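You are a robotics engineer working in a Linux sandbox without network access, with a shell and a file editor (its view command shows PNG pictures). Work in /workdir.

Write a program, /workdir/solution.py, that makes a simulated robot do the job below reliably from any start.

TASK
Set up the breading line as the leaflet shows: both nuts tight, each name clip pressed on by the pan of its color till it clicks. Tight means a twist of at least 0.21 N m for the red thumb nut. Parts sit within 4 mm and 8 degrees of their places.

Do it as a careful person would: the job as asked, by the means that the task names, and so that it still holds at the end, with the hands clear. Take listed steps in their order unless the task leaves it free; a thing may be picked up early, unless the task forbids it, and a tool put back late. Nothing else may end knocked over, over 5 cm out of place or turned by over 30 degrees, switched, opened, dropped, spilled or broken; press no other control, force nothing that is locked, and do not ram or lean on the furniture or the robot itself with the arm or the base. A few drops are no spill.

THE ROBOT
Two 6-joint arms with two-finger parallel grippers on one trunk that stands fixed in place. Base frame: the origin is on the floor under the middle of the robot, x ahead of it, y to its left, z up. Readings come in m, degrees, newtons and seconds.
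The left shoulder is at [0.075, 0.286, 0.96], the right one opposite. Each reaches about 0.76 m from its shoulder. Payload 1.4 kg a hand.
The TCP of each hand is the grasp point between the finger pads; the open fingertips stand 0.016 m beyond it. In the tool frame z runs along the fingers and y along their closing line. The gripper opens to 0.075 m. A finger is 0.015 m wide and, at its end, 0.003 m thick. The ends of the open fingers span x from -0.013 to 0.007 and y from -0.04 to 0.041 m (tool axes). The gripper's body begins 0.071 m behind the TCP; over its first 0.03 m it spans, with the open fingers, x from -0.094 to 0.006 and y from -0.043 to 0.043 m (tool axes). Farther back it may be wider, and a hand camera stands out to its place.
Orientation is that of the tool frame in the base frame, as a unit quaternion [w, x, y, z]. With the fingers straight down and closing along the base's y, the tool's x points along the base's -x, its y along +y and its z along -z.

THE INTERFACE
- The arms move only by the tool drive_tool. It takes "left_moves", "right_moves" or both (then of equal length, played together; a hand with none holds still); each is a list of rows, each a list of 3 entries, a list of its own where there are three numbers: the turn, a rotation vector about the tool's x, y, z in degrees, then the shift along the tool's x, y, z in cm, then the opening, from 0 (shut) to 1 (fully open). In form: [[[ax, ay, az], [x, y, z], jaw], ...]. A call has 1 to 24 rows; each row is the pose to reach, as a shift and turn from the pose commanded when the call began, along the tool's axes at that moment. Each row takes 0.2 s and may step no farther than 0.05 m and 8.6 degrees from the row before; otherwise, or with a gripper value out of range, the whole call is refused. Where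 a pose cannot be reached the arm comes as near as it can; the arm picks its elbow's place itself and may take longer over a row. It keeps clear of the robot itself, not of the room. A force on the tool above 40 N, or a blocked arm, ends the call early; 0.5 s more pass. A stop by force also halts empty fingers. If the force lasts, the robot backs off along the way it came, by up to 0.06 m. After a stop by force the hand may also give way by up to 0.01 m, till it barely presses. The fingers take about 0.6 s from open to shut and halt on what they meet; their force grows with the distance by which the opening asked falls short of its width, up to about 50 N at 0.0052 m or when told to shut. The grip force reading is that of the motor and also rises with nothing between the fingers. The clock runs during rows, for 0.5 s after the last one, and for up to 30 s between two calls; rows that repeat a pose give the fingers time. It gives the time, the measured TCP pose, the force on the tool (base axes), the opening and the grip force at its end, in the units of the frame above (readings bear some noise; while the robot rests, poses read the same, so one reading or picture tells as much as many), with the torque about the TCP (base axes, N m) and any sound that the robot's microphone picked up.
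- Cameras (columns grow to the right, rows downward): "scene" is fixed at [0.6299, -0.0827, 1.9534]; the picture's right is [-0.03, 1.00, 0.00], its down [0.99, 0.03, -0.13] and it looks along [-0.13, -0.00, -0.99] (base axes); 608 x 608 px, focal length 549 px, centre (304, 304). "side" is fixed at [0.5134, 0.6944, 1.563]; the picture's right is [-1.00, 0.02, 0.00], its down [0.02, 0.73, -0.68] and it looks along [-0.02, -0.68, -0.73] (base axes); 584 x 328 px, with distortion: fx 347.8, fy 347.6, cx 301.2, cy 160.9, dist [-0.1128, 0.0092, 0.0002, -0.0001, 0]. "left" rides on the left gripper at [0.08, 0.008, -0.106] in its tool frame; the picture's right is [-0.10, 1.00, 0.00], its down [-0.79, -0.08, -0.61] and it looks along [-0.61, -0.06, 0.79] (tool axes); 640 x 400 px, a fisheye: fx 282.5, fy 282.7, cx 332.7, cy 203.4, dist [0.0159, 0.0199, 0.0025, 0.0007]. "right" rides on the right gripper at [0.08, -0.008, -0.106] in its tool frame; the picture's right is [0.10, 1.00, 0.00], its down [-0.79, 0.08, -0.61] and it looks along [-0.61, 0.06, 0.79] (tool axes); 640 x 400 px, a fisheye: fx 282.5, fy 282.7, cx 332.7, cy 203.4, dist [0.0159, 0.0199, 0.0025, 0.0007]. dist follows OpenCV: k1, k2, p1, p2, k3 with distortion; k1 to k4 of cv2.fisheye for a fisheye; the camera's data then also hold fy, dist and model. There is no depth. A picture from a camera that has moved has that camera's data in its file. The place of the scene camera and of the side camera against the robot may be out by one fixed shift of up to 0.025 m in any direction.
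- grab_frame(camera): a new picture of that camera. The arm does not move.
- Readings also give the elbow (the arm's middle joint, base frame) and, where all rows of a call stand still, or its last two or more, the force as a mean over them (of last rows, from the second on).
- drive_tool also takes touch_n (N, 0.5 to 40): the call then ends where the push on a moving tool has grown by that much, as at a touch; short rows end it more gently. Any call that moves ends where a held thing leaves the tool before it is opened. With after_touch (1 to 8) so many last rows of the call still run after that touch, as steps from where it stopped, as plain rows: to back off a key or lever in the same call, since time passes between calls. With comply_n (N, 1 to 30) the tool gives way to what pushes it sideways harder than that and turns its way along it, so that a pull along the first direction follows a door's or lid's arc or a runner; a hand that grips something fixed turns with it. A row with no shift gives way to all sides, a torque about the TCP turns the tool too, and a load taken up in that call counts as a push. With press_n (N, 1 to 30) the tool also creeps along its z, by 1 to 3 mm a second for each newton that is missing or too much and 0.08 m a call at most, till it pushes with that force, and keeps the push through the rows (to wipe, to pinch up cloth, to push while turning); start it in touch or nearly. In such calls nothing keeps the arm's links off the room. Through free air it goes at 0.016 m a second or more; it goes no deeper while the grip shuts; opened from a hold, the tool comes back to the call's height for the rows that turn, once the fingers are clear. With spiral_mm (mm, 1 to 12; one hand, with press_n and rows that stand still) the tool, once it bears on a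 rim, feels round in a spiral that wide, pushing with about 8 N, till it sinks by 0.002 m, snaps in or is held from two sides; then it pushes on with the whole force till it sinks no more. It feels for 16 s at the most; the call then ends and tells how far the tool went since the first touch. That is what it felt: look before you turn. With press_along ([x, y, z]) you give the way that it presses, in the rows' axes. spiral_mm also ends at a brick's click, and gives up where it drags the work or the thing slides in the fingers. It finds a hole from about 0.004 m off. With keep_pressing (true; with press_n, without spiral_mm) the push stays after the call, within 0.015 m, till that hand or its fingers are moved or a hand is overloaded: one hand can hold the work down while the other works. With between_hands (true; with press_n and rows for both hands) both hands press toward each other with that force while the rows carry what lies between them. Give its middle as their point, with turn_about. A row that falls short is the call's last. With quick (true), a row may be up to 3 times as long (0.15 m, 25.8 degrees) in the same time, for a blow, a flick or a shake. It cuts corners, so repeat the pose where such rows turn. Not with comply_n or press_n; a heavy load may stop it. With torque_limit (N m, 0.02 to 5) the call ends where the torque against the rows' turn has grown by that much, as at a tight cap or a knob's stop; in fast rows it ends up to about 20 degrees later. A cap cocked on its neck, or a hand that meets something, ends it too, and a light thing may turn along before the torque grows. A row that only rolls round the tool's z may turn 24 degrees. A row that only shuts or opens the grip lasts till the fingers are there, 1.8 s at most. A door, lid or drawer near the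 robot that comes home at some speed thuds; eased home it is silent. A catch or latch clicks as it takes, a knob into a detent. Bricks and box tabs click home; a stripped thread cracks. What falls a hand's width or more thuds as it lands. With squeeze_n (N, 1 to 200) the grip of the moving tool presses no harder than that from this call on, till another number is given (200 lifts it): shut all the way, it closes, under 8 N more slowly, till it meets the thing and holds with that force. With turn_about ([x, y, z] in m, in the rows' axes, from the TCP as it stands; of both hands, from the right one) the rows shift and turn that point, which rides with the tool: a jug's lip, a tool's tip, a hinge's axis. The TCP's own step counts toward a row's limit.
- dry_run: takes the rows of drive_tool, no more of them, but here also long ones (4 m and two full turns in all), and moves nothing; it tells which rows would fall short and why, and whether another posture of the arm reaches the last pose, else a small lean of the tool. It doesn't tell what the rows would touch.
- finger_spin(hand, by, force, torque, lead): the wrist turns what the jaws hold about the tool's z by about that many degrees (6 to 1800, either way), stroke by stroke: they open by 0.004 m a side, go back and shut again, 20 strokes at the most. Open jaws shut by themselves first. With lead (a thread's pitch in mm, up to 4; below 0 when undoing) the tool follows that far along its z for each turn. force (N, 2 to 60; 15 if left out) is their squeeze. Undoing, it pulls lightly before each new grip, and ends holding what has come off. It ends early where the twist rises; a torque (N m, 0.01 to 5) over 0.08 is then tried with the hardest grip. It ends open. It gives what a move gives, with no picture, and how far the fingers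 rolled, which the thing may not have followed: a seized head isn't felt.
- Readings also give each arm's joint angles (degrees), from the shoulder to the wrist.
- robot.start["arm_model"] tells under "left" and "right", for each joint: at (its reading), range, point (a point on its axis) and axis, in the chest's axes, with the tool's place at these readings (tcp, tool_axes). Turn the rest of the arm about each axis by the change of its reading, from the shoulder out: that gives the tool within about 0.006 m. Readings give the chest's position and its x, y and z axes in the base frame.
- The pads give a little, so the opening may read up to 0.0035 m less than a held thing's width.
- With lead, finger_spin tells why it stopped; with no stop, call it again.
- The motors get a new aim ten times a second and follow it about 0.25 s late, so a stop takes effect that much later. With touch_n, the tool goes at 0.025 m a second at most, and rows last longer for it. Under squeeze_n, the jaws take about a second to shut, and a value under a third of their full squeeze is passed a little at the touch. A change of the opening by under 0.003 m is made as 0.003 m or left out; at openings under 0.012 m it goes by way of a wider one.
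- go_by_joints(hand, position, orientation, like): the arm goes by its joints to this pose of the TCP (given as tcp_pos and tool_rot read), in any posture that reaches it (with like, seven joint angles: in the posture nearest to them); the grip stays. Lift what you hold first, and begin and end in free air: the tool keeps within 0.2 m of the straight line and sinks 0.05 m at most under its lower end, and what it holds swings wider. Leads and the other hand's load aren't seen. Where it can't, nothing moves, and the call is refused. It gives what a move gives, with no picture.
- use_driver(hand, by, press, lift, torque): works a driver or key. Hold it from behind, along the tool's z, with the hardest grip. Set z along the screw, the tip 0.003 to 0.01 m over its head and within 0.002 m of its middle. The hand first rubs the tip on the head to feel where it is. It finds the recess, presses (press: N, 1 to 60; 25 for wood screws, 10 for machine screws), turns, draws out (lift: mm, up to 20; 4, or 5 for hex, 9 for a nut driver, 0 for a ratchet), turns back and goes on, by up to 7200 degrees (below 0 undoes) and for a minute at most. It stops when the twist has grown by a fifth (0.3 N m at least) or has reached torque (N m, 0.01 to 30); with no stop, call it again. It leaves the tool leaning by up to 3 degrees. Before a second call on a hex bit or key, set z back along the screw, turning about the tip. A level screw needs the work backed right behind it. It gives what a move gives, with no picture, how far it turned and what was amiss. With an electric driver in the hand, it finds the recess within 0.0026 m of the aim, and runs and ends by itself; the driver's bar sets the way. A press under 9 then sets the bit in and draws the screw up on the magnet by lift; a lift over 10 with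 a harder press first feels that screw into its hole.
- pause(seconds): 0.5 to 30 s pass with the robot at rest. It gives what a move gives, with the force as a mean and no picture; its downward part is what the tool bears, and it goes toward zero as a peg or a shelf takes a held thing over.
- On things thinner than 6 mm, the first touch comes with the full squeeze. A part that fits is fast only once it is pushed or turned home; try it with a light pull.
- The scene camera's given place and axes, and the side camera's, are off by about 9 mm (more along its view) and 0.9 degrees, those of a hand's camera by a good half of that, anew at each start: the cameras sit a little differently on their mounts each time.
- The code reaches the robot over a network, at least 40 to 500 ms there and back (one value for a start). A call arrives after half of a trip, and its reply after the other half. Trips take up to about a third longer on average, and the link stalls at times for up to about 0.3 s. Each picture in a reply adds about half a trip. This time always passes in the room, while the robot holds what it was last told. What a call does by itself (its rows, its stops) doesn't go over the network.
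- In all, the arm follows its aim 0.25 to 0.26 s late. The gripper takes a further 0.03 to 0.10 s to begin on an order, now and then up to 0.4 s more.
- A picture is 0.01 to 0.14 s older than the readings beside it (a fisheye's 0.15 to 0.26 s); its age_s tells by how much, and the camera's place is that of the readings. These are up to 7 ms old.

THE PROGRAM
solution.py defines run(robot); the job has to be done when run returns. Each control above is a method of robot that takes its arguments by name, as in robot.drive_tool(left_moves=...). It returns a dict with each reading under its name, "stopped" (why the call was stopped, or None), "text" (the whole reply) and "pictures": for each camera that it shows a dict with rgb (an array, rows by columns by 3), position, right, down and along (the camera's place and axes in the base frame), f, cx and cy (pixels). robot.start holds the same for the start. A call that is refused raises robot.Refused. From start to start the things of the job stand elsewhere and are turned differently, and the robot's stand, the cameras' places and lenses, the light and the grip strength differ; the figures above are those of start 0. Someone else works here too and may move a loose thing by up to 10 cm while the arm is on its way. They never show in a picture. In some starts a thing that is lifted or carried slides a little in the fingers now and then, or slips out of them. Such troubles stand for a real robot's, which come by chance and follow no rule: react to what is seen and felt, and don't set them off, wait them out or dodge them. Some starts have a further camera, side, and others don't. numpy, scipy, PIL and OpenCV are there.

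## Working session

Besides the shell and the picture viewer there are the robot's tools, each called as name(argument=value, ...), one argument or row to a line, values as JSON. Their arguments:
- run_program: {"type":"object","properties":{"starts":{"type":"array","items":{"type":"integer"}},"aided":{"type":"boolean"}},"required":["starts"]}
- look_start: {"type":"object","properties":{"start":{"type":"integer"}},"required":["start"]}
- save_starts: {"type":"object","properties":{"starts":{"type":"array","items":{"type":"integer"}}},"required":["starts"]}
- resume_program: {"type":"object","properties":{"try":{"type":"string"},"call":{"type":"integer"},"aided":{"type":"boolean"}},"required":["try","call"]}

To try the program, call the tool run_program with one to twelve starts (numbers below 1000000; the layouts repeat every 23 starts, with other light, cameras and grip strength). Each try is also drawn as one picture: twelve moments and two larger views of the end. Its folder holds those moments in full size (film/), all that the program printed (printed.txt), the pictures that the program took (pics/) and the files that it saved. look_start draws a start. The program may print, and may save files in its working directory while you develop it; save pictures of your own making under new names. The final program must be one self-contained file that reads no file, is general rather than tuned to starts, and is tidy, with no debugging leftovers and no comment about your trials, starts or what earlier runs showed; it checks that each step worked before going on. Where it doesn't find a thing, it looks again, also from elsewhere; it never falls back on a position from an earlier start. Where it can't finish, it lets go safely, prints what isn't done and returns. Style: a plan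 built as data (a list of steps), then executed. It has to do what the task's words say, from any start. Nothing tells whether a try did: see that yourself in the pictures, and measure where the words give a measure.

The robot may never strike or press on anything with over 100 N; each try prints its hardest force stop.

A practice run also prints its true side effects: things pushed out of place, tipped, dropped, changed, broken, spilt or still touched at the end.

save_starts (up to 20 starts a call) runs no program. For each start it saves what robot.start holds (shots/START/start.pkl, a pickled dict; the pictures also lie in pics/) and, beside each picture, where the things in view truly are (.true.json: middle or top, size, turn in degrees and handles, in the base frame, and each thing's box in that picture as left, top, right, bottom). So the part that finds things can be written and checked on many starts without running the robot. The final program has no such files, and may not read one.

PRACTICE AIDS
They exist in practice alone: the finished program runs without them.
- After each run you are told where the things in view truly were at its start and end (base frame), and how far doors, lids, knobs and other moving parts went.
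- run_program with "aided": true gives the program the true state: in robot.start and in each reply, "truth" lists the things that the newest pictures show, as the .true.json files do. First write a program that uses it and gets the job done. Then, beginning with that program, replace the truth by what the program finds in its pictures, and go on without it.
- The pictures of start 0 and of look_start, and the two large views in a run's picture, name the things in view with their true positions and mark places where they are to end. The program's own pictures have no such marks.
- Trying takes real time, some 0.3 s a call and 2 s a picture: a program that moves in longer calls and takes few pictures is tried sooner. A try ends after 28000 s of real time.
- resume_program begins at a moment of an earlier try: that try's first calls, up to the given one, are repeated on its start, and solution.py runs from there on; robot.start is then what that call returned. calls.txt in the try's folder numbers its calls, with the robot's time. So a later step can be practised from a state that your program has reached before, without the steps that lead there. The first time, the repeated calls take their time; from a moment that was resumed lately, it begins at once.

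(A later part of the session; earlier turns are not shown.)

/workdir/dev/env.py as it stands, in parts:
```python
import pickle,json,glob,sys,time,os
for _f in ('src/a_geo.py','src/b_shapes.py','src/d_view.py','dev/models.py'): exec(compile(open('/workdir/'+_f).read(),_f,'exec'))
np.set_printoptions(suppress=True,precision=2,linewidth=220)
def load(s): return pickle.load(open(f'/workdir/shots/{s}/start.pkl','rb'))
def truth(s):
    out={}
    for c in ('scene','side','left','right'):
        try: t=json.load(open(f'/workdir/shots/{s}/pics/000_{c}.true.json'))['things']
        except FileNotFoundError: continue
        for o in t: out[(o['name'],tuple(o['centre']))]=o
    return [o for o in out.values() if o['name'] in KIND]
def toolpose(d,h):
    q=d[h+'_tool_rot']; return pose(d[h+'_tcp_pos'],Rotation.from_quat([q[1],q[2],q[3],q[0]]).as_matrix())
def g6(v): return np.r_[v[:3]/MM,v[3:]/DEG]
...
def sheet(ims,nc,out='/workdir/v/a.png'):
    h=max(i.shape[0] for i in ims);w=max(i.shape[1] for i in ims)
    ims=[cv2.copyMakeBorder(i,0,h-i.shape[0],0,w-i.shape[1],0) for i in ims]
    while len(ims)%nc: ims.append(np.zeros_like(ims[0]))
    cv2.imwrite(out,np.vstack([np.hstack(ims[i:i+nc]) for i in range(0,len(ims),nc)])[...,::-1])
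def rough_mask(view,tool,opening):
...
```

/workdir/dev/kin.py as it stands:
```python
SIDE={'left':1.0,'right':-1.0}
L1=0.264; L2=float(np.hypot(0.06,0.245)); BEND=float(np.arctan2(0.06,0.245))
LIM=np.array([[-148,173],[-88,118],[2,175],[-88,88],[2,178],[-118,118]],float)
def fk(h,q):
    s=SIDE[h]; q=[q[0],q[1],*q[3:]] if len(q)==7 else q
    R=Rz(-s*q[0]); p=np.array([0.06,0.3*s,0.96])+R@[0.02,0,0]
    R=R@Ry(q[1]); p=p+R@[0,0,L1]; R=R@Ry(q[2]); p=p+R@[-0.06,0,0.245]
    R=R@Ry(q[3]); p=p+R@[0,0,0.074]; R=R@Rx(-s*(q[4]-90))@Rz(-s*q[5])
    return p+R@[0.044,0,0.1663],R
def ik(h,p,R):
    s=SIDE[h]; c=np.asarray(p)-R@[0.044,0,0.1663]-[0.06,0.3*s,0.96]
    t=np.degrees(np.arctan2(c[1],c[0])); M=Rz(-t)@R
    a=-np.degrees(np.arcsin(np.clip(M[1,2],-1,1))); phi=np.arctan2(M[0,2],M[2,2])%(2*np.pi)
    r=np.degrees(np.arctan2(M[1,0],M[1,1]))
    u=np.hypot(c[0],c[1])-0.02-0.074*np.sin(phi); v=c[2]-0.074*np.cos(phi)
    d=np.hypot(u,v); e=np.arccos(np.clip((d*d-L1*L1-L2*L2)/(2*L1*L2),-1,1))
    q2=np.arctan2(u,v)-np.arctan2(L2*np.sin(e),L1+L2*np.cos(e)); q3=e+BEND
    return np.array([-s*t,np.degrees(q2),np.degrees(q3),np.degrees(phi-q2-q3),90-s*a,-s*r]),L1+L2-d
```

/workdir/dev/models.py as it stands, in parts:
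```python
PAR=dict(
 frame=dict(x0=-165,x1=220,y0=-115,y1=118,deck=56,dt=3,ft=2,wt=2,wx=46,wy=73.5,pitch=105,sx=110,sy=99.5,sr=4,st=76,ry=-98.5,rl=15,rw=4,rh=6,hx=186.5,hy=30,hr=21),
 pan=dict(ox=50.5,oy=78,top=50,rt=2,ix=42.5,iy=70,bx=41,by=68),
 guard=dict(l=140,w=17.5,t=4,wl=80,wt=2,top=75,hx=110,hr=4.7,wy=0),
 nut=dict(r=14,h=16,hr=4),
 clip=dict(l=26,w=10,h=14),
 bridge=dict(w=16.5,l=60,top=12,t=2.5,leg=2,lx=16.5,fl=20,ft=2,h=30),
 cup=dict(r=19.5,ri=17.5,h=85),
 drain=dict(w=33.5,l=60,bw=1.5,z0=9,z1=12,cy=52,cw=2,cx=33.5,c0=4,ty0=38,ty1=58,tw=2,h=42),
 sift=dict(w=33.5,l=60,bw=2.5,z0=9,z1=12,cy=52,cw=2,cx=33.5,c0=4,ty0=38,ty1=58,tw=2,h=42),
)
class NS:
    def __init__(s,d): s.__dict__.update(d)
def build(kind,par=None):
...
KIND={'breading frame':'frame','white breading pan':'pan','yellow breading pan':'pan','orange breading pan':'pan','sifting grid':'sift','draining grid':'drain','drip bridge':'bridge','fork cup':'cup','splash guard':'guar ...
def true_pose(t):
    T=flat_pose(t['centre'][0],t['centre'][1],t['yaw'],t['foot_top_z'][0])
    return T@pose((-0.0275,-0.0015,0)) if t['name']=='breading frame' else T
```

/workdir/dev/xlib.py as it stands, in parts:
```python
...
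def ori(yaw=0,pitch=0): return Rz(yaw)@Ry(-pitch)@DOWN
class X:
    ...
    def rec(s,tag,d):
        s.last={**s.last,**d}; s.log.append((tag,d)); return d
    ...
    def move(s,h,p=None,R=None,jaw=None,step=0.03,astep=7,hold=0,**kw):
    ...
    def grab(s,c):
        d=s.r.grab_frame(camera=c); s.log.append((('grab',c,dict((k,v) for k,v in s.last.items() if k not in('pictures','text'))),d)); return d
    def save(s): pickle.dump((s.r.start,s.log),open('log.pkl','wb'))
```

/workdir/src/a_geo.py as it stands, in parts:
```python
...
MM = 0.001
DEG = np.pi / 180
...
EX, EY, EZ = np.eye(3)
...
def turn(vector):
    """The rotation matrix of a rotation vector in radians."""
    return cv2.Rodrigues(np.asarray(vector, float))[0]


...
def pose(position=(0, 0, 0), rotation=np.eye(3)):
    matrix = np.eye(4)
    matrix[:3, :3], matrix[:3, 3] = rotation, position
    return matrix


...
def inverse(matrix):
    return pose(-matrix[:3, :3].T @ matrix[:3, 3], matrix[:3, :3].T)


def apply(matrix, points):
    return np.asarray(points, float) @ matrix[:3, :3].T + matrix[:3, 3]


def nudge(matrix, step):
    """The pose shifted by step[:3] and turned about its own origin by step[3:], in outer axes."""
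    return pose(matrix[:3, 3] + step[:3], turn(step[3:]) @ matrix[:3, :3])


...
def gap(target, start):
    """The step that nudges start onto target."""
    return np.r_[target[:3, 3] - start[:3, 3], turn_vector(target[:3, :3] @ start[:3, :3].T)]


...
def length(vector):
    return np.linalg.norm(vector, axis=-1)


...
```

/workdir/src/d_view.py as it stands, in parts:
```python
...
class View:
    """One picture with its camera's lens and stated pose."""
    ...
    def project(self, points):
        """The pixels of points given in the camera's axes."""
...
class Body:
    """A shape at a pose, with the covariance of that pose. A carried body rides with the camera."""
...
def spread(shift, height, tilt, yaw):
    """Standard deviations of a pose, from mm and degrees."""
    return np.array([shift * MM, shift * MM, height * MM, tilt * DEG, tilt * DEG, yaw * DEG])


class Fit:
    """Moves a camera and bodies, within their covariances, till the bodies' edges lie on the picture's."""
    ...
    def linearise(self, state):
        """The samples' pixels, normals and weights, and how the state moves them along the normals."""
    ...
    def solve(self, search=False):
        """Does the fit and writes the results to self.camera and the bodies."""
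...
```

```bash
cd /workdir; python3 - <<'E'
import re
s=open('dev/models.py').read()
a=s.index('PAR=dict(');b=s.index('class NS')
s=s[:a]+'''PAR=dict(
 frame=dict(x0=-165,x1=220,y0=-115,y1=120,deck=56,dt=3,ft=3,wt=3,wx=45.5,wy=73,pitch=105,sx=110,sy=98,sr=3,st=76,ry=-98,rl=15,rw=4,rh=6,hx=190,hy=30,hr=21),
 pan=dict(ox=50.5,oy=78,top=50,rt=2,ix=42.5,iy=70,bx=38.5,by=65),
 guard=dict(l=140,w=17.5,t=5,wl=85,wt=2,top=75,hx=110,hr=4.5,wy=0),
 nut=dict(r=14,h=16,hr=4),
 clip=dict(l=26,w=10,h=14),
 bridge=dict(w=16.5,l=60,top=13.5,t=3,leg=2.5,lx=16.5,fl=20,ft=2,h=30),
 cup=dict(r=19.5,ri=17.5,h=85),
 drain=dict(w=33.3,l=60,bw=1.7,z0=9,z1=12,cy=52,cw=2,cx=33,c0=4,ty0=36,ty1=57.5,tw=2,h=42),
 sift=dict(w=33.3,l=60,bw=2.5,z0=9,z1=12,cy=52,cw=2,cx=33,c0=4,ty0=36,ty1=57.5,tw=2,h=42),
)
'''+s[b:]
open('dev/models.py','w').write(s)
E
rm par.pkl
cat > t.py <<'E'
exec(open('dev/env.py').read())
out=pickle.load(open('fits6.pkl','rb'));T=truth(21);SH={k:build(k) for k in PAR}
cache={}
def zoom(n,name,pt,half=40,sc=5):
    if n not in cache:
        h,pic,rd,cam,q=out[n];v=View(pic);rough_mask(v,toolpose(rd,h),0.06)
        B=[Body(t['name'],SH[KIND[t['name']]],true_pose(t),spread(0.6,0.01,0.01,0.4)) for t in T if t['name']!='orange breading pan']
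        cache[n]=Fit(v,cam,np.diag(spread(3,3,1,1)**2),B).solve()
    f=cache[n];b=min([b for b in f.bodies if b.name.startswith(name)],key=lambda b:length(b.pose[:3,3]-f.camera[:3,3]))
    c=f.view.project(apply(inverse(f.camera)@b.pose,np.array(pt)*MM)).round().astype(int)
    c=np.clip(c,half,(640-half,400-half))
    im=f.view.rgb[c[1]-half:c[1]+half,c[0]-half:c[0]+half].astype('f4');im=(im-im.min())/(im.max()-im.min())*255
    im=cv2.resize(im.astype('u1'),None,fx=sc,fy=sc,interpolation=cv2.INTER_CUBIC)
    for p in f.linearise(f.state)[0]: cv2.circle(im,tuple(int(v) for v in ((p-c+half+.5)*sc-.5)*8),9,(255,0,0),-1,cv2.LINE_AA,3)
    return im[::-1,::-1].copy()
ims=[zoom(23,'bread',(-110,98,60)),zoom(22,'bread',(-110,98,60)),zoom(21,'bread',(-110,98,60)),zoom(33,'bread',(190,30,56)),
zoom(18,'bread',(-105,-98,56)),zoom(18,'bread',(-165,-115,30)),zoom(17,'bread',(-105,-98,56)),zoom(14,'bread',(-105,-90,56)),
zoom(13,'splash',(-100,0,10)),zoom(12,'splash',(-100,0,10)),zoom(11,'splash',(-100,0,10)),zoom(28,'drip',(0,-60,8)),
zoom(31,'drain',(0,-50,20)),zoom(29,'drain',(0,-50,20)),zoom(34,'sift',(0,-50,20)),zoom(26,'drip',(0,0,20))]
sheet(ims,4)
E
python3 t.py
```

```text
(no output)
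```

View /workdir/v/a.png

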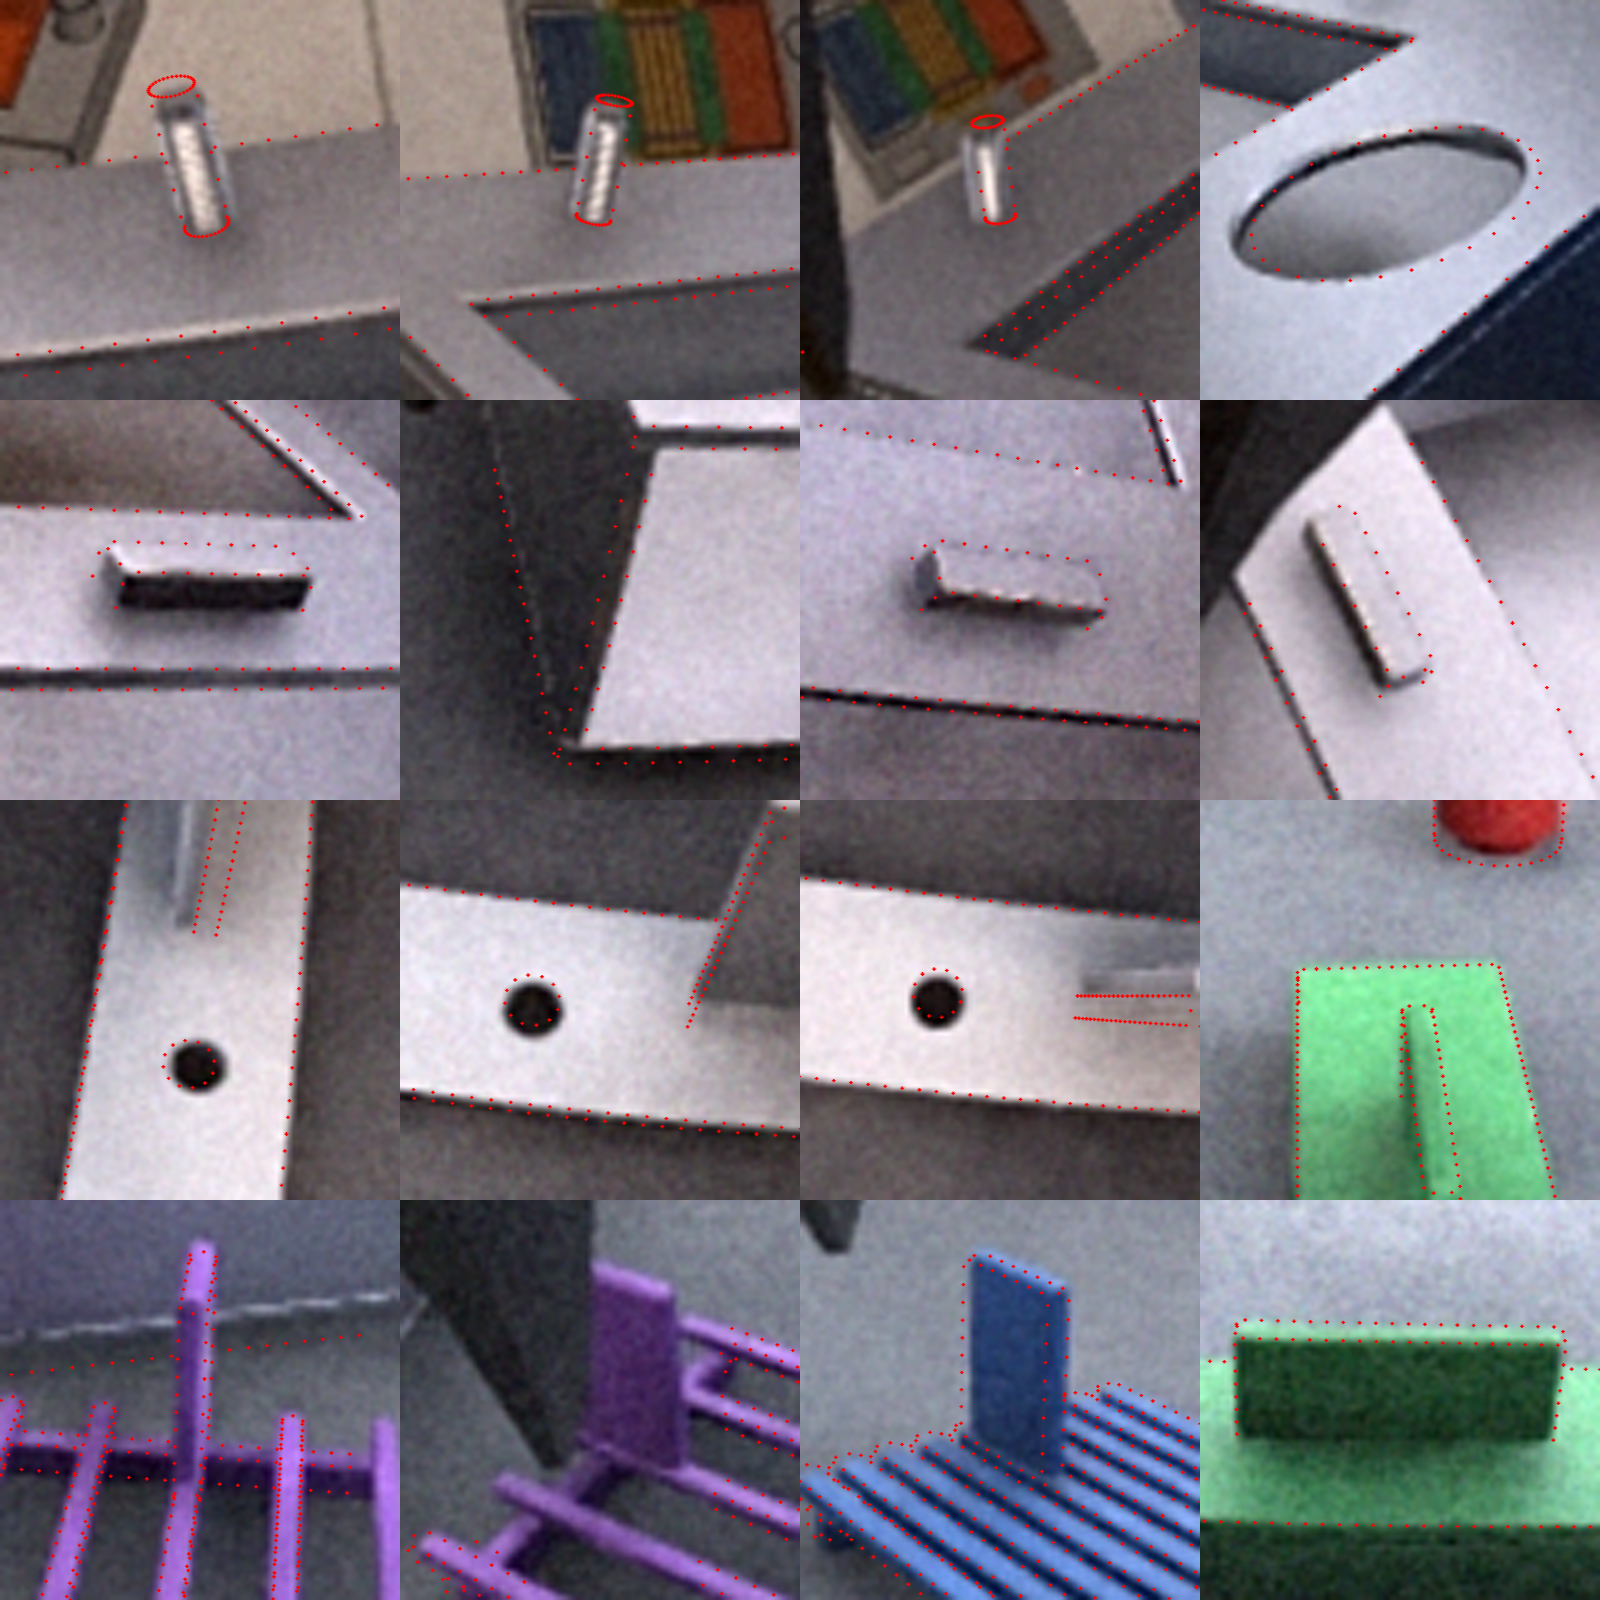

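```bash
cd /workdir; cat > src/c_kin.py <<'E'
# ---------------------------------------------------------------- kinematics of one arm

SIDE = {"left": 1.0, "right": -1.0}
FOOT = np.array([0.06, 0.3, 0.96])
UPPER_ARM, FOREARM, WRIST = 0.264, np.array([-0.06, 0, 0.245]), 0.074
HAND = np.array([0.044, 0, 0.1663])
JOINT_RANGE = np.array([[-148, 173], [-88, 118], [2, 175], [-88, 88], [2, 178], [-118, 118]], float)
FINGERS_DOWN = np.diag([-1.0, 1.0, -1.0])


def joint_frames(hand, joints):
    """The tool's pose at these joint angles, with a point on each joint's axis and that axis."""
    side = SIDE[hand]
    links = [(FOOT * (1, side, 1), -side * EZ), (0.02 * EX, EY), (UPPER_ARM * EZ, EY),
             (FOREARM, EY), (WRIST * EZ, -side * EX), (0 * EZ, -side * EZ)]
    point, rotation, points, axes = np.zeros(3), np.eye(3), [], []
    for (offset, axis), angle in zip(links, np.asarray(joints) - (0, 0, 0, 0, 90, 0)):
        point = point + rotation @ offset
        points.append(point)
        axes.append(rotation @ axis)
        rotation = rotation @ turn(axis * angle * DEG)
    return pose(point + rotation @ HAND, rotation), np.array(points), np.array(axes)


def forward(hand, joints):
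    return joint_frames(hand, joints)[0]


def tool_jacobian(hand, joints):
    """The tool's shift and turn for one degree of each joint."""
    tool, points, axes = joint_frames(hand, joints)
    return np.hstack([np.cross(axes, tool[:3, 3] - points), axes]).T * DEG


def backward(hand, tool):
    """The joint angles for tool poses (one or many), and how much of the arm's length is to spare."""
    side, rotation = SIDE[hand], tool[..., :3, :3]
    x, y, z = np.moveaxis(tool[..., :3, 3] - rotation @ HAND - FOOT * (1, side, 1), -1, 0)
    swing = np.arctan2(y, x)
    cos, sin = np.cos(swing)[..., None], np.sin(swing)[..., None]
    ahead = cos * rotation[..., 0, :] + sin * rotation[..., 1, :]
    across = cos * rotation[..., 1, :] - sin * rotation[..., 0, :]
    pitch = np.arctan2(ahead[..., 2], rotation[..., 2, 2]) % (2 * np.pi)
    out, up = np.hypot(x, y) - 0.02 - WRIST * np.sin(pitch), z - WRIST * np.cos(pitch)
    span, forearm = np.hypot(out, up), length(FOREARM)
    bend = np.arccos(np.clip((span ** 2 - UPPER_ARM ** 2 - forearm ** 2) / (2 * UPPER_ARM * forearm), -1, 1))
    shoulder = np.arctan2(out, up) - np.arctan2(forearm * np.sin(bend), UPPER_ARM + forearm * np.cos(bend))
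    elbow = bend + np.arctan2(-FOREARM[0], FOREARM[2])
    joints = [-side * swing, shoulder, elbow, pitch - shoulder - elbow,
              np.pi / 2 + side * np.arcsin(np.clip(across[..., 2], -1, 1)),
              -side * np.arctan2(across[..., 0], across[..., 1])]
    return np.stack(joints, -1) / DEG, UPPER_ARM + forearm - span


E
sed -i "s#'src/b_shapes.py',#'src/b_shapes.py','src/c_kin.py',#" dev/env.py
cat > t.py <<'E'
exec(open('dev/env.py').read())
from scipy.optimize import least_squares
out=pickle.load(open('fits6.pkl','rb'))
for h in('left','right'):
    D=[]
    for n,(hh,pic,rd,cam,q) in enumerate(out):
        if hh!=h or n in(9,10): continue
        tool=toolpose(rd,h);q=np.delete(rd[h+'_joint angles'],2);D.append((q,inverse(forward(h,q))@View(pic).stated,cam))
    print(h,'mount',np.mean([d[1] for d in D],0)[:3]*[1,1,1,1000],np.std([d[1][:3,3] for d in D],0)*1000)
    print(backward(h,forward(h,q))[0],q)
    M=D[0][1]
    def sag(q):
        t,P,A=joint_frames(h,q); m=[(0.5*(P[1]+P[2]),1.2,1),(0.5*(P[2]+P[3]),1.0,2),(P[3],0.4,2),(P[4],0.4,3),(apply(t,(-0.04,0,-0.1)),0.8,5)]
        return np.array([sum(np.cross(c-P[j],-9.81*w*EZ)@A[j] for c,w,k in m if k>=j) for j in range(6)])
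    def res(x,k):
        return np.array([g6(gap(c,forward(h,q+x[:6]+k*x[12:18]*sag(q))@nudge(M,x[6:12]*spread(1,1,1,1)))) for q,_,c in D])
    for k in(0,1):
        r=least_squares(lambda x:np.r_[(res(x,k)/[.5,.5,.5,.2,.2,.2]).ravel(),x[:6]/3,x[6:9]/4,x[9:12]/.5,x[12:]/2],np.zeros(18))
        print(r.x[:6],r.x[6:12],r.x[12:],res(r.x,k).std(0))
    print(np.c_[res(r.x,1),[d[0] for d in D]])
E
python3 t.py
```

```text
left mount [[  -0.1    -0.78   -0.61   79.  ]
 [   1.     -0.08   -0.06    7.72]
 [   0.     -0.61    0.79 -106.58]] [2.48 1.63 2.37]
[-179.36   -7.14   31.02  334.19  179.36 -179.36] 0.6438130683249825
[-0.16 -0.76  1.22 -1.85 -0.56 -5.84] [ 1.48 -4.14 -0.95  0.23  2.06  0.3 ] [0. 0. 0. 0. 0. 0.] [1.82 1.46 1.86 0.41 0.61 0.48]
[-0.17 -2.13  1.59 -1.27 -0.66 -5.87] [ 1.46 -4.02  1.6   0.15  2.04  0.3 ] [-0.    0.11 -0.13  0.63  1.68  0.39] [1.7  1.44 1.75 0.41 0.59 0.48]
[[  2.62  -1.87  -0.96  -0.02  -0.81   0.22   2.6   14.4  137.2   29.8   89.5    2.2 ]
 [ -0.88  -2.44   0.03  -0.03   0.33   0.39  -6.7   11.3  143.7   26.1   89.6   60.8 ]
 [ -0.5   -1.08   3.     0.03   0.52   0.     2.6   -4.6  158.1    8.6   93.5   21.6 ]
 [ -0.35  -1.16   0.61  -0.23   0.32   0.23  10.9   23.4  126.6   32.3   86.    27.2 ]
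 [  1.39  -2.24   0.17   0.29  -0.53   0.37  21.     7.2  148.3   10.    98.    36.8 ]
 [ -3.08  -0.96  -0.95  -0.92   1.15  -0.3  -24.7   51.7   90.4   64.    90.4   -6.7 ]
 [  1.39  -0.55  -5.39   0.38  -1.28  -0.04 -26.2   34.9  115.6   42.9   89.4   -8.9 ]
 [ -1.53  -1.56   1.28   0.23   0.     0.22 -29.    17.2  140.3   13.6   85.3  -10.6 ]
 [ -3.87  -0.52  -1.65  -1.24   0.82  -0.32 -46.2   45.    85.7   61.8   94.1  -27.5 ]
 [  0.21   0.65   0.78  -0.12   0.22   0.21  -6.    49.3   65.8   86.2   83.4    8.1 ]
 [  1.16   0.48  -2.98   0.21  -0.78   0.29  -3.1   18.2  108.7   48.9   87.8   14.  ]
 [  2.43  -3.07   1.32   0.26   0.18  -0.28   4.4   20.   105.5   55.7   85.9  -65.4 ]
 [ -0.79  -0.96   1.54  -0.4    0.44   0.59  -9.2   21.4  106.5   56.6   86.    75.1 ]
 [ -0.09   2.19  -0.38  -0.41  -0.06  -1.01 -20.7   44.4   83.5   69.7   87.5   -2.  ]
 [  1.15  -2.73   0.8    0.14   0.38  -0.24 -14.8   20.1  114.5   50.1   87.4  -85.  ]
 [ -0.65   0.47  -0.18  -0.11   0.06  -0.21 -19.2   53.5   60.    71.    87.2   -1.4 ]
 [  1.29   2.01  -0.97   0.55  -1.06  -0.09 -19.7   26.   111.1   20.8   86.5   -1.7 ]
 [ -1.44   0.66   1.44  -0.06   0.56  -0.34 -15.5   46.4   69.4   65.6   85.9  -55.9 ]
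 [ -0.23  -0.55  -0.22   0.17   0.04   1.48  -9.4   46.1   71.    43.1   89.     6.7 ]
 [  0.05  -1.51   2.25   0.18  -0.01  -0.65 -14.4   57.8   47.    66.6   64.8  -63.  ]
 [ -3.25   0.79   0.56   0.15  -0.25   0.35 -19.    52.4   64.9   27.5   85.    -2.  ]
 [ -1.7    0.99   0.24   0.26  -0.16   0.21   5.6   46.9   72.6   23.    82.8   -1.8 ]]
right mount [[   0.1    -0.77   -0.62   77.33]
 [   0.99    0.08    0.07   -8.58]
 [  -0.     -0.63    0.78 -103.81]] [2.85 1.86 2.86]
[ 27.7  46.   78.5  30.8  72.8 -25.5] [ 27.7  46.   78.5  30.8  72.8 -25.5]
[ 0.36 -0.77  1.21 -1.9   1.38  0.1 ] [ 9.49 -2.19 -5.65  0.04 -0.67  0.06] [0. 0. 0. 0. 0. 0.] [1.98 3.25 1.12 0.47 0.56 0.44]
[ 0.37 -1.02 -1.   -2.08  1.32  0.12] [ 9.07 -2.45 -3.48  0.12 -0.5   0.07] [ 0.   -0.04  0.55  0.41 -0.33  0.46] [2.27 2.52 1.03 0.52 0.61 0.44]
[[ -1.84   1.81  -0.87  -0.2    1.    -0.4   34.5   46.4   85.7   65.1   80.6   33.4 ]
 [ -2.09   1.19  -0.96  -0.6    0.47  -0.69  39.4   32.4  107.2   43.4   88.1   38.2 ]
 [ -5.43   3.94   0.02  -0.8   -0.51  -0.82  48.9   19.3  128.2   19.7  105.3   45.9 ]
 [ -2.05   1.19  -0.16  -0.96   0.21  -0.1   48.3   31.1  107.    42.    89.   -39.2 ]
 [ -1.88   2.97   2.07  -0.29  -0.06   0.28  38.2   20.   127.5   21.2   71.3  -47.7 ]
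 [  2.69  -0.94  -1.89   0.62  -0.95  -0.16  25.3   39.    93.4   37.    96.1   24.1 ]
 [ -1.34  -0.44  -1.03  -0.28   0.14  -0.19  27.2   54.3   62.    64.    89.6  -40.3 ]
 [  0.43   2.23   0.88  -0.19  -0.72   0.07  19.7   38.8   94.4   36.2   72.5  -46.7 ]
 [  3.49  -1.6   -0.58   0.86  -1.14   0.44  10.2   27.   103.2   38.    92.    10.3 ]
 [ -2.93  -5.15   1.07   0.29  -0.09   0.27  18.5   58.4   52.8   37.5   98.9   15.1 ]
 [ -0.94  -3.87  -0.15   0.19  -0.87   0.77  17.6   58.    62.    22.9   95.2    7.2 ]
 [ -0.01  -1.38   0.68  -0.68   0.36   0.15  30.2   51.2   61.6   46.2   81.8  -16.  ]
 [  0.84   0.16   0.52  -0.03  -0.49   0.36  27.7   46.    78.5   30.8   72.8  -25.5 ]]
```

```bash
cd /workdir; python3 - <<'E'
s=open('t.py').read()
s=s.replace("tool=toolpose(rd,h);q=np.delete(rd[h+'_joint angles'],2);","tool=View(pic).stated@inverse(MO);q=backward(h,tool)[0];")
s=s.replace("    D=[]\n","    D=[];st=load(21);MO=inverse(toolpose(st,h))@View(st['pictures'][h]).stated\n")
open('t.py','w').write(s)
E
python3 t.py; python3 -c "
exec(open('dev/env.py').read())
for s in range(12):
    st=load(s)
    for h in('left','right'):
        M=inverse(toolpose(st,h))@View(st['pictures'][h]).stated; p=st['pictures'][h]; print(s,h,M[:3,3]*1000,M[:3,2],M[:3,0],p['f'],p['cx'],p['cy'],p['dist']*100,p['rgb'].shape,p['age_s'])
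"
```

```text
left mount [[  -0.1    -0.79   -0.61   79.84]
 [   1.     -0.08   -0.06    7.85]
 [   0.     -0.61    0.79 -107.15]] [0. 0. 0.]
[-179.36   -7.14   31.02  334.19  179.36 -179.36] 0.6438130683249825
[-0.22 -0.8   2.13 -2.66 -0.79 -5.73] [-3.96 -4.51 -0.47  0.06  0.52  0.3 ] [0. 0. 0. 0. 0. 0.] [1.73 1.42 2.28 0.2  0.62 0.47]
[-0.23 -2.65  2.46 -1.48 -0.94 -5.77] [-3.66 -4.28  4.36 -0.04  0.39  0.3 ] [ 0.    0.15 -0.2   1.57  3.87 -0.62] [1.43 1.41 1.6  0.24 0.57 0.46]
[[  0.07  -1.25   2.03   0.05   0.74   0.06   2.69  14.38 137.21  27.99  89.61   2.38]
 [ -0.55  -2.07  -0.9    0.17   0.05  -0.65  -6.7   11.31 143.63  26.15  89.71  61.78]
 [  1.95  -2.08   1.95   0.04   0.18   0.4    2.65  -4.64 158.02   8.46  93.57  21.2 ]
 [  2.92  -1.09  -1.94   0.29  -0.9   -0.12  10.9   23.46 126.61  33.06  85.33  27.49]
 [  1.6   -2.15  -0.09   0.3   -0.22  -0.07  21.11   7.2  148.23   9.21  98.61  37.2 ]
 [  0.32  -0.97  -2.71   0.07  -0.51   0.21 -24.72  52.02  90.57  65.72  90.59  -7.33]
 [ -0.89  -1.62   0.24  -0.18   0.64   0.07 -26.18  34.89 115.78  40.71  89.16  -9.12]
 [ -0.68  -1.21   0.74   0.15   0.13   0.28 -28.99  17.16 140.24  13.13  85.29 -10.71]
 [ -0.94   1.65  -4.93  -0.04  -0.64   0.13 -46.18  44.99  85.82  63.66  94.61 -27.94]
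 [ -0.45   1.57  -0.62  -0.24  -0.02  -0.35  -5.96  49.21  65.51  86.86  83.35   8.67]
 [ -2.06   0.34   0.58  -0.25   0.6   -0.12  -3.05  18.23 108.89  46.85  88.34  14.35]
 [  1.27  -2.54   1.43   0.46   0.4    0.84   4.44  19.95 105.46  55.7   85.77 -66.56]
 [ -2.26  -1.51   1.41  -0.34   0.35  -0.79  -9.21  21.34 106.54  56.41  86.14  76.42]
 [ -0.45  -0.96   0.31  -0.27   0.33   0.24 -20.67  44.41  83.23  69.79  87.66  -3.31]
 [  0.06  -1.76   2.08   0.51   1.     0.88 -14.84  20.01 114.69  49.75  87.07 -86.27]
 [ -1.9   -0.41   0.49  -0.18   0.25  -0.05 -19.16  53.56  59.77  70.74  87.27  -1.58]
 [ -3.11  -0.02  -0.26  -0.08   0.67  -0.18 -19.74  25.93 111.07  18.25  86.54  -1.7 ]
 [ -0.31   0.59   0.39   0.    -0.32   0.69 -15.45  46.32  69.45  66.54  86.13 -56.96]
 [ -0.56   1.56  -0.43   0.33  -0.23  -0.16  -9.41  46.23  70.76  42.68  89.57   8.19]
 [  0.46  -1.61   1.33   0.05  -0.3    0.11 -14.36  57.83  46.69  67.24  64.51 -63.94]
 [ -1.48   2.52   0.11   0.4   -0.91  -1.   -18.99  52.44  64.77  27.12  85.79  -0.93]
 [  1.23   0.46  -0.52   0.04  -1.14   0.26   5.66  46.97  72.35  23.11  82.87  -1.91]]
right mount [[   0.1    -0.79   -0.61   79.66]
 [   1.      0.08    0.06   -8.06]
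 [   0.     -0.61    0.79 -106.22]] [0. 0. 0.]
[ 27.65  45.74  78.56  29.24  71.85 -26.15] [ 27.65  45.74  78.56  29.24  71.85 -26.15]
[ 0.48 -0.89  2.43 -2.72  0.91  0.24] [  6.74  -2.27 -12.22   0.07   0.17   0.07] [0. 0. 0. 0. 0. 0.] [1.28 3.49 2.14 0.59 0.67 0.54]
[ 0.48 -1.75  0.76 -2.1   0.71  0.24] [ 6.75 -2.48 -7.5   0.19 -0.11  0.08] [0.   0.03 0.33 0.86 4.55 0.02] [1.51 2.91 1.86 0.5  0.85 0.51]
[[ -2.62   2.63  -2.89   0.12   0.12  -0.36  34.43  46.52  85.19  65.05  80.06  33.11]
 [ -1.37   1.95   1.79   0.07   0.93   0.11  39.37  32.41 107.66  41.57  89.04  38.67]
 [ -2.99   5.4   -1.59  -0.93  -1.09  -0.17  48.81  19.27 128.31  18.54 105.94  46.04]
 [ -0.82   3.39  -1.42  -0.05  -0.42  -0.96  48.29  31.14 107.13  42.54  88.88 -40.39]
 [ -0.94   2.41   2.73  -1.06   0.38   0.27  38.17  19.95 127.63  19.85  70.01 -48.07]
 [ -1.49  -3.05   0.4   -0.18   0.72   0.29  25.22  38.87  93.51  33.73  96.52  24.05]
 [ -0.98  -0.2   -1.88   0.28  -0.79  -1.    27.2   54.32  61.95  64.7   89.45 -41.43]
 [ -0.77   0.87   2.35  -0.78   0.16   0.2   19.62  38.78  94.5   34.58  71.35 -46.97]
 [ -2.4   -2.19   3.2    0.49   1.09   0.63  10.1   27.06 103.28  34.37  92.09  10.01]
 [  0.74  -5.28   0.14   0.32  -1.53   0.66  18.46  58.5   52.65  37.57  99.05  15.2 ]
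 [  0.93  -3.09   0.03   0.05  -1.43   0.48  17.51  57.92  62.28  21.74  94.84   6.69]
 [  2.71   1.04  -1.33   0.47  -0.62  -0.08  30.2   51.14  61.67  46.74  81.64 -16.69]
 [ -1.53  -0.54  -0.58  -0.4    0.4    0.09  27.65  45.74  78.56  29.24  71.85 -26.15]]
0 left [  79.87    7.26 -107.3 ] [-0.61 -0.06  0.79] [-0.1  1.   0. ] 282.5 332.7 203.4 [1.59 1.99 0.25 0.07] (400, 640, 3) 0.208
0 right [  79.21   -8.66 -106.16] [-0.61  0.06  0.79] [ 0.1  1.  -0. ] 282.5 332.7 203.4 [1.59 1.99 0.25 0.07] (400, 640, 3) 0.209
1 left [  79.65    7.95 -107.41] [-0.61 -0.06  0.79] [-0.1  1.   0. ] 282.5 332.7 203.4 [1.59 1.99 0.25 0.07] (400, 640, 3) 0.213
1 right [  80.27   -8.21 -106.07] [-0.61  0.06  0.79] [0.1 1.  0. ] 282.5 332.7 203.4 [1.59 1.99 0.25 0.07] (400, 640, 3) 0.195
2 left [  79.54    7.56 -107.33] [-0.61 -0.06  0.79] [-0.1  1.   0. ] 282.5 332.7 203.4 [1.59 1.99 0.25 0.07] (400, 640, 3) 0.173
2 right [  78.98   -8.13 -105.88] [-0.61  0.06  0.79] [0.1 1.  0. ] 282.5 332.7 203.4 [1.59 1.99 0.25 0.07] (400, 640, 3) 0.212
3 left [  79.16    8.07 -107.54] [-0.61 -0.06  0.79] [-0.1  1.  -0. ] 282.5 332.7 203.4 [1.59 1.99 0.25 0.07] (400, 640, 3) 0.193
3 right [  79.84   -7.21 -106.11] [-0.61  0.06  0.79] [0.1 1.  0. ] 282.5 332.7 203.4 [1.59 1.99 0.25 0.07] (400, 640, 3) 0.17
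4 left [  79.99    7.78 -107.57] [-0.61 -0.06  0.79] [-0.1  1.   0. ] 282.5 332.7 203.4 [1.59 1.99 0.25 0.07] (400, 640, 3) 0.185
4 right [  79.74   -8.08 -106.05] [-0.61  0.06  0.79] [0.1 1.  0. ] 282.5 332.7 203.4 [1.59 1.99 0.25 0.07] (400, 640, 3) 0.173
5 left [  79.58    7.28 -107.02] [-0.61 -0.06  0.79] [-0.1  1.  -0. ] 282.5 332.7 203.4 [1.59 1.99 0.25 0.07] (400, 640, 3) 0.19
5 right [  78.96   -7.83 -105.82] [-0.61  0.06  0.79] [ 0.1  1.  -0. ] 282.5 332.7 203.4 [1.59 1.99 0.25 0.07] (400, 640, 3) 0.181
6 left [  79.04    8.25 -107.48] [-0.61 -0.06  0.79] [-0.1  1.   0. ] 282.5 332.7 203.4 [1.59 1.99 0.25 0.07] (400, 640, 3) 0.228
6 right [  79.77   -7.43 -106.39] [-0.61  0.06  0.79] [0.1 1.  0. ] 282.5 332.7 203.4 [1.59 1.99 0.25 0.07] (400, 640, 3) 0.236
7 left [  79.18    7.86 -107.36] [-0.61 -0.06  0.79] [-0.1  1.  -0. ] 282.5 332.7 203.4 [1.59 1.99 0.25 0.07] (400, 640, 3) 0.179
7 right [  79.23   -7.31 -106.1 ] [-0.61  0.06  0.79] [ 0.1  1.  -0. ] 282.5 332.7 203.4 [1.59 1.99 0.25 0.07] (400, 640, 3) 0.177
8 left [  79.33    7.69 -107.16] [-0.61 -0.06  0.79] [-0.1  1.   0. ] 282.5 332.7 203.4 [1.59 1.99 0.25 0.07] (400, 640, 3) 0.223
8 right [  79.16   -7.3  -106.08] [-0.61  0.06  0.79] [0.1 1.  0. ] 282.5 332.7 203.4 [1.59 1.99 0.25 0.07] (400, 640, 3) 0.231
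9 left [  79.76    8.33 -107.79] [-0.61 -0.06  0.79] [-0.1  1.  -0. ] 282.5 332.7 203.4 [1.59 1.99 0.25 0.07] (400, 640, 3) 0.234
9 right [  79.85   -8.14 -105.93] [-0.61  0.06  0.79] [ 0.1  1.  -0. ] 282.5 332.7 203.4 [1.59 1.99 0.25 0.07] (400, 640, 3) 0.229
10 left [  79.26    7.48 -107.25] [-0.61 -0.06  0.79] [-0.1  1.   0. ] 282.5 332.7 203.4 [1.59 1.99 0.25 0.07] (400, 640, 3) 0.255
10 right [  79.45   -7.63 -105.77] [-0.61  0.06  0.79] [ 0.1  1.  -0. ] 282.5 332.7 203.4 [1.59 1.99 0.25 0.07] (400, 640, 3) 0.214
11 left [  78.9     7.57 -107.38] [-0.61 -0.06  0.79] [-0.1  1.  -0. ] 282.5 332.7 203.4 [1.59 1.99 0.25 0.07] (400, 640, 3) 0.203
11 right [  79.06   -7.34 -106.03] [-0.61  0.06  0.79] [ 0.1  1.  -0. ] 282.5 332.7 203.4 [1.59 1.99 0.25 0.07] (400, 640, 3) 0.176
```

```bash
cd /workdir; cat > dev/e1.py <<'E'
def run(robot):
    x=X(robot); rng=np.random.default_rng(0)
    for h,s in(('left',1),('right',-1)):
        x.move(h,[0.42,0.3*s,1.02],ori(0,20))
        x.move(h,[0.5,0.3*s,1.12],ori(-8*s,75),hold=3)
        for j in (1,0.5,0.0):
            x.move(h,jaw=j,hold=5); x.grab(h)
        x.move(h,[0.42,0.22*s,0.93],ori(0,0),jaw=1.)
        for r in(-90,-45,0,45,90):
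            q=ik(h,[0.42,0.22*s,0.93],ori(0,0))[0]; q[5]=r
            x.move(h,*fk(h,q),hold=4); x.grab(h)
        if robot.start['left_tcp_pos'][1]>0.26 and h=='left':
            q0=ik(h,[0.45,0.2*s,0.9],ori(0,10))[0]
            x.move(h,*fk(h,q0),hold=4)
            for a in list(np.r_[np.arange(0,3.1,.25),np.arange(3,-3.1,-.25),np.arange(-3,0.1,.5)]):
                x.move(h,*fk(h,q0+a),hold=2)
            for k in range(3): x.rec(('pause',),robot.pause(seconds=1))
            for k in range(40):
                x.move(h,*fk(h,q0+rng.normal(0,1,6)*rng.choice([1,2,6])*[1,.5,.5,1,1,1]),hold=0)
                x.rec(('pause',),robot.pause(seconds=0.5));x.rec(('pause',),robot.pause(seconds=1))
        x.move(h,[0.3,0.42*s,1.0],ori(0,0))
    x.save()
E
cat dev/xlib.py dev/kin.py dev/e1.py > solution.py
```

```text
(no output)
```

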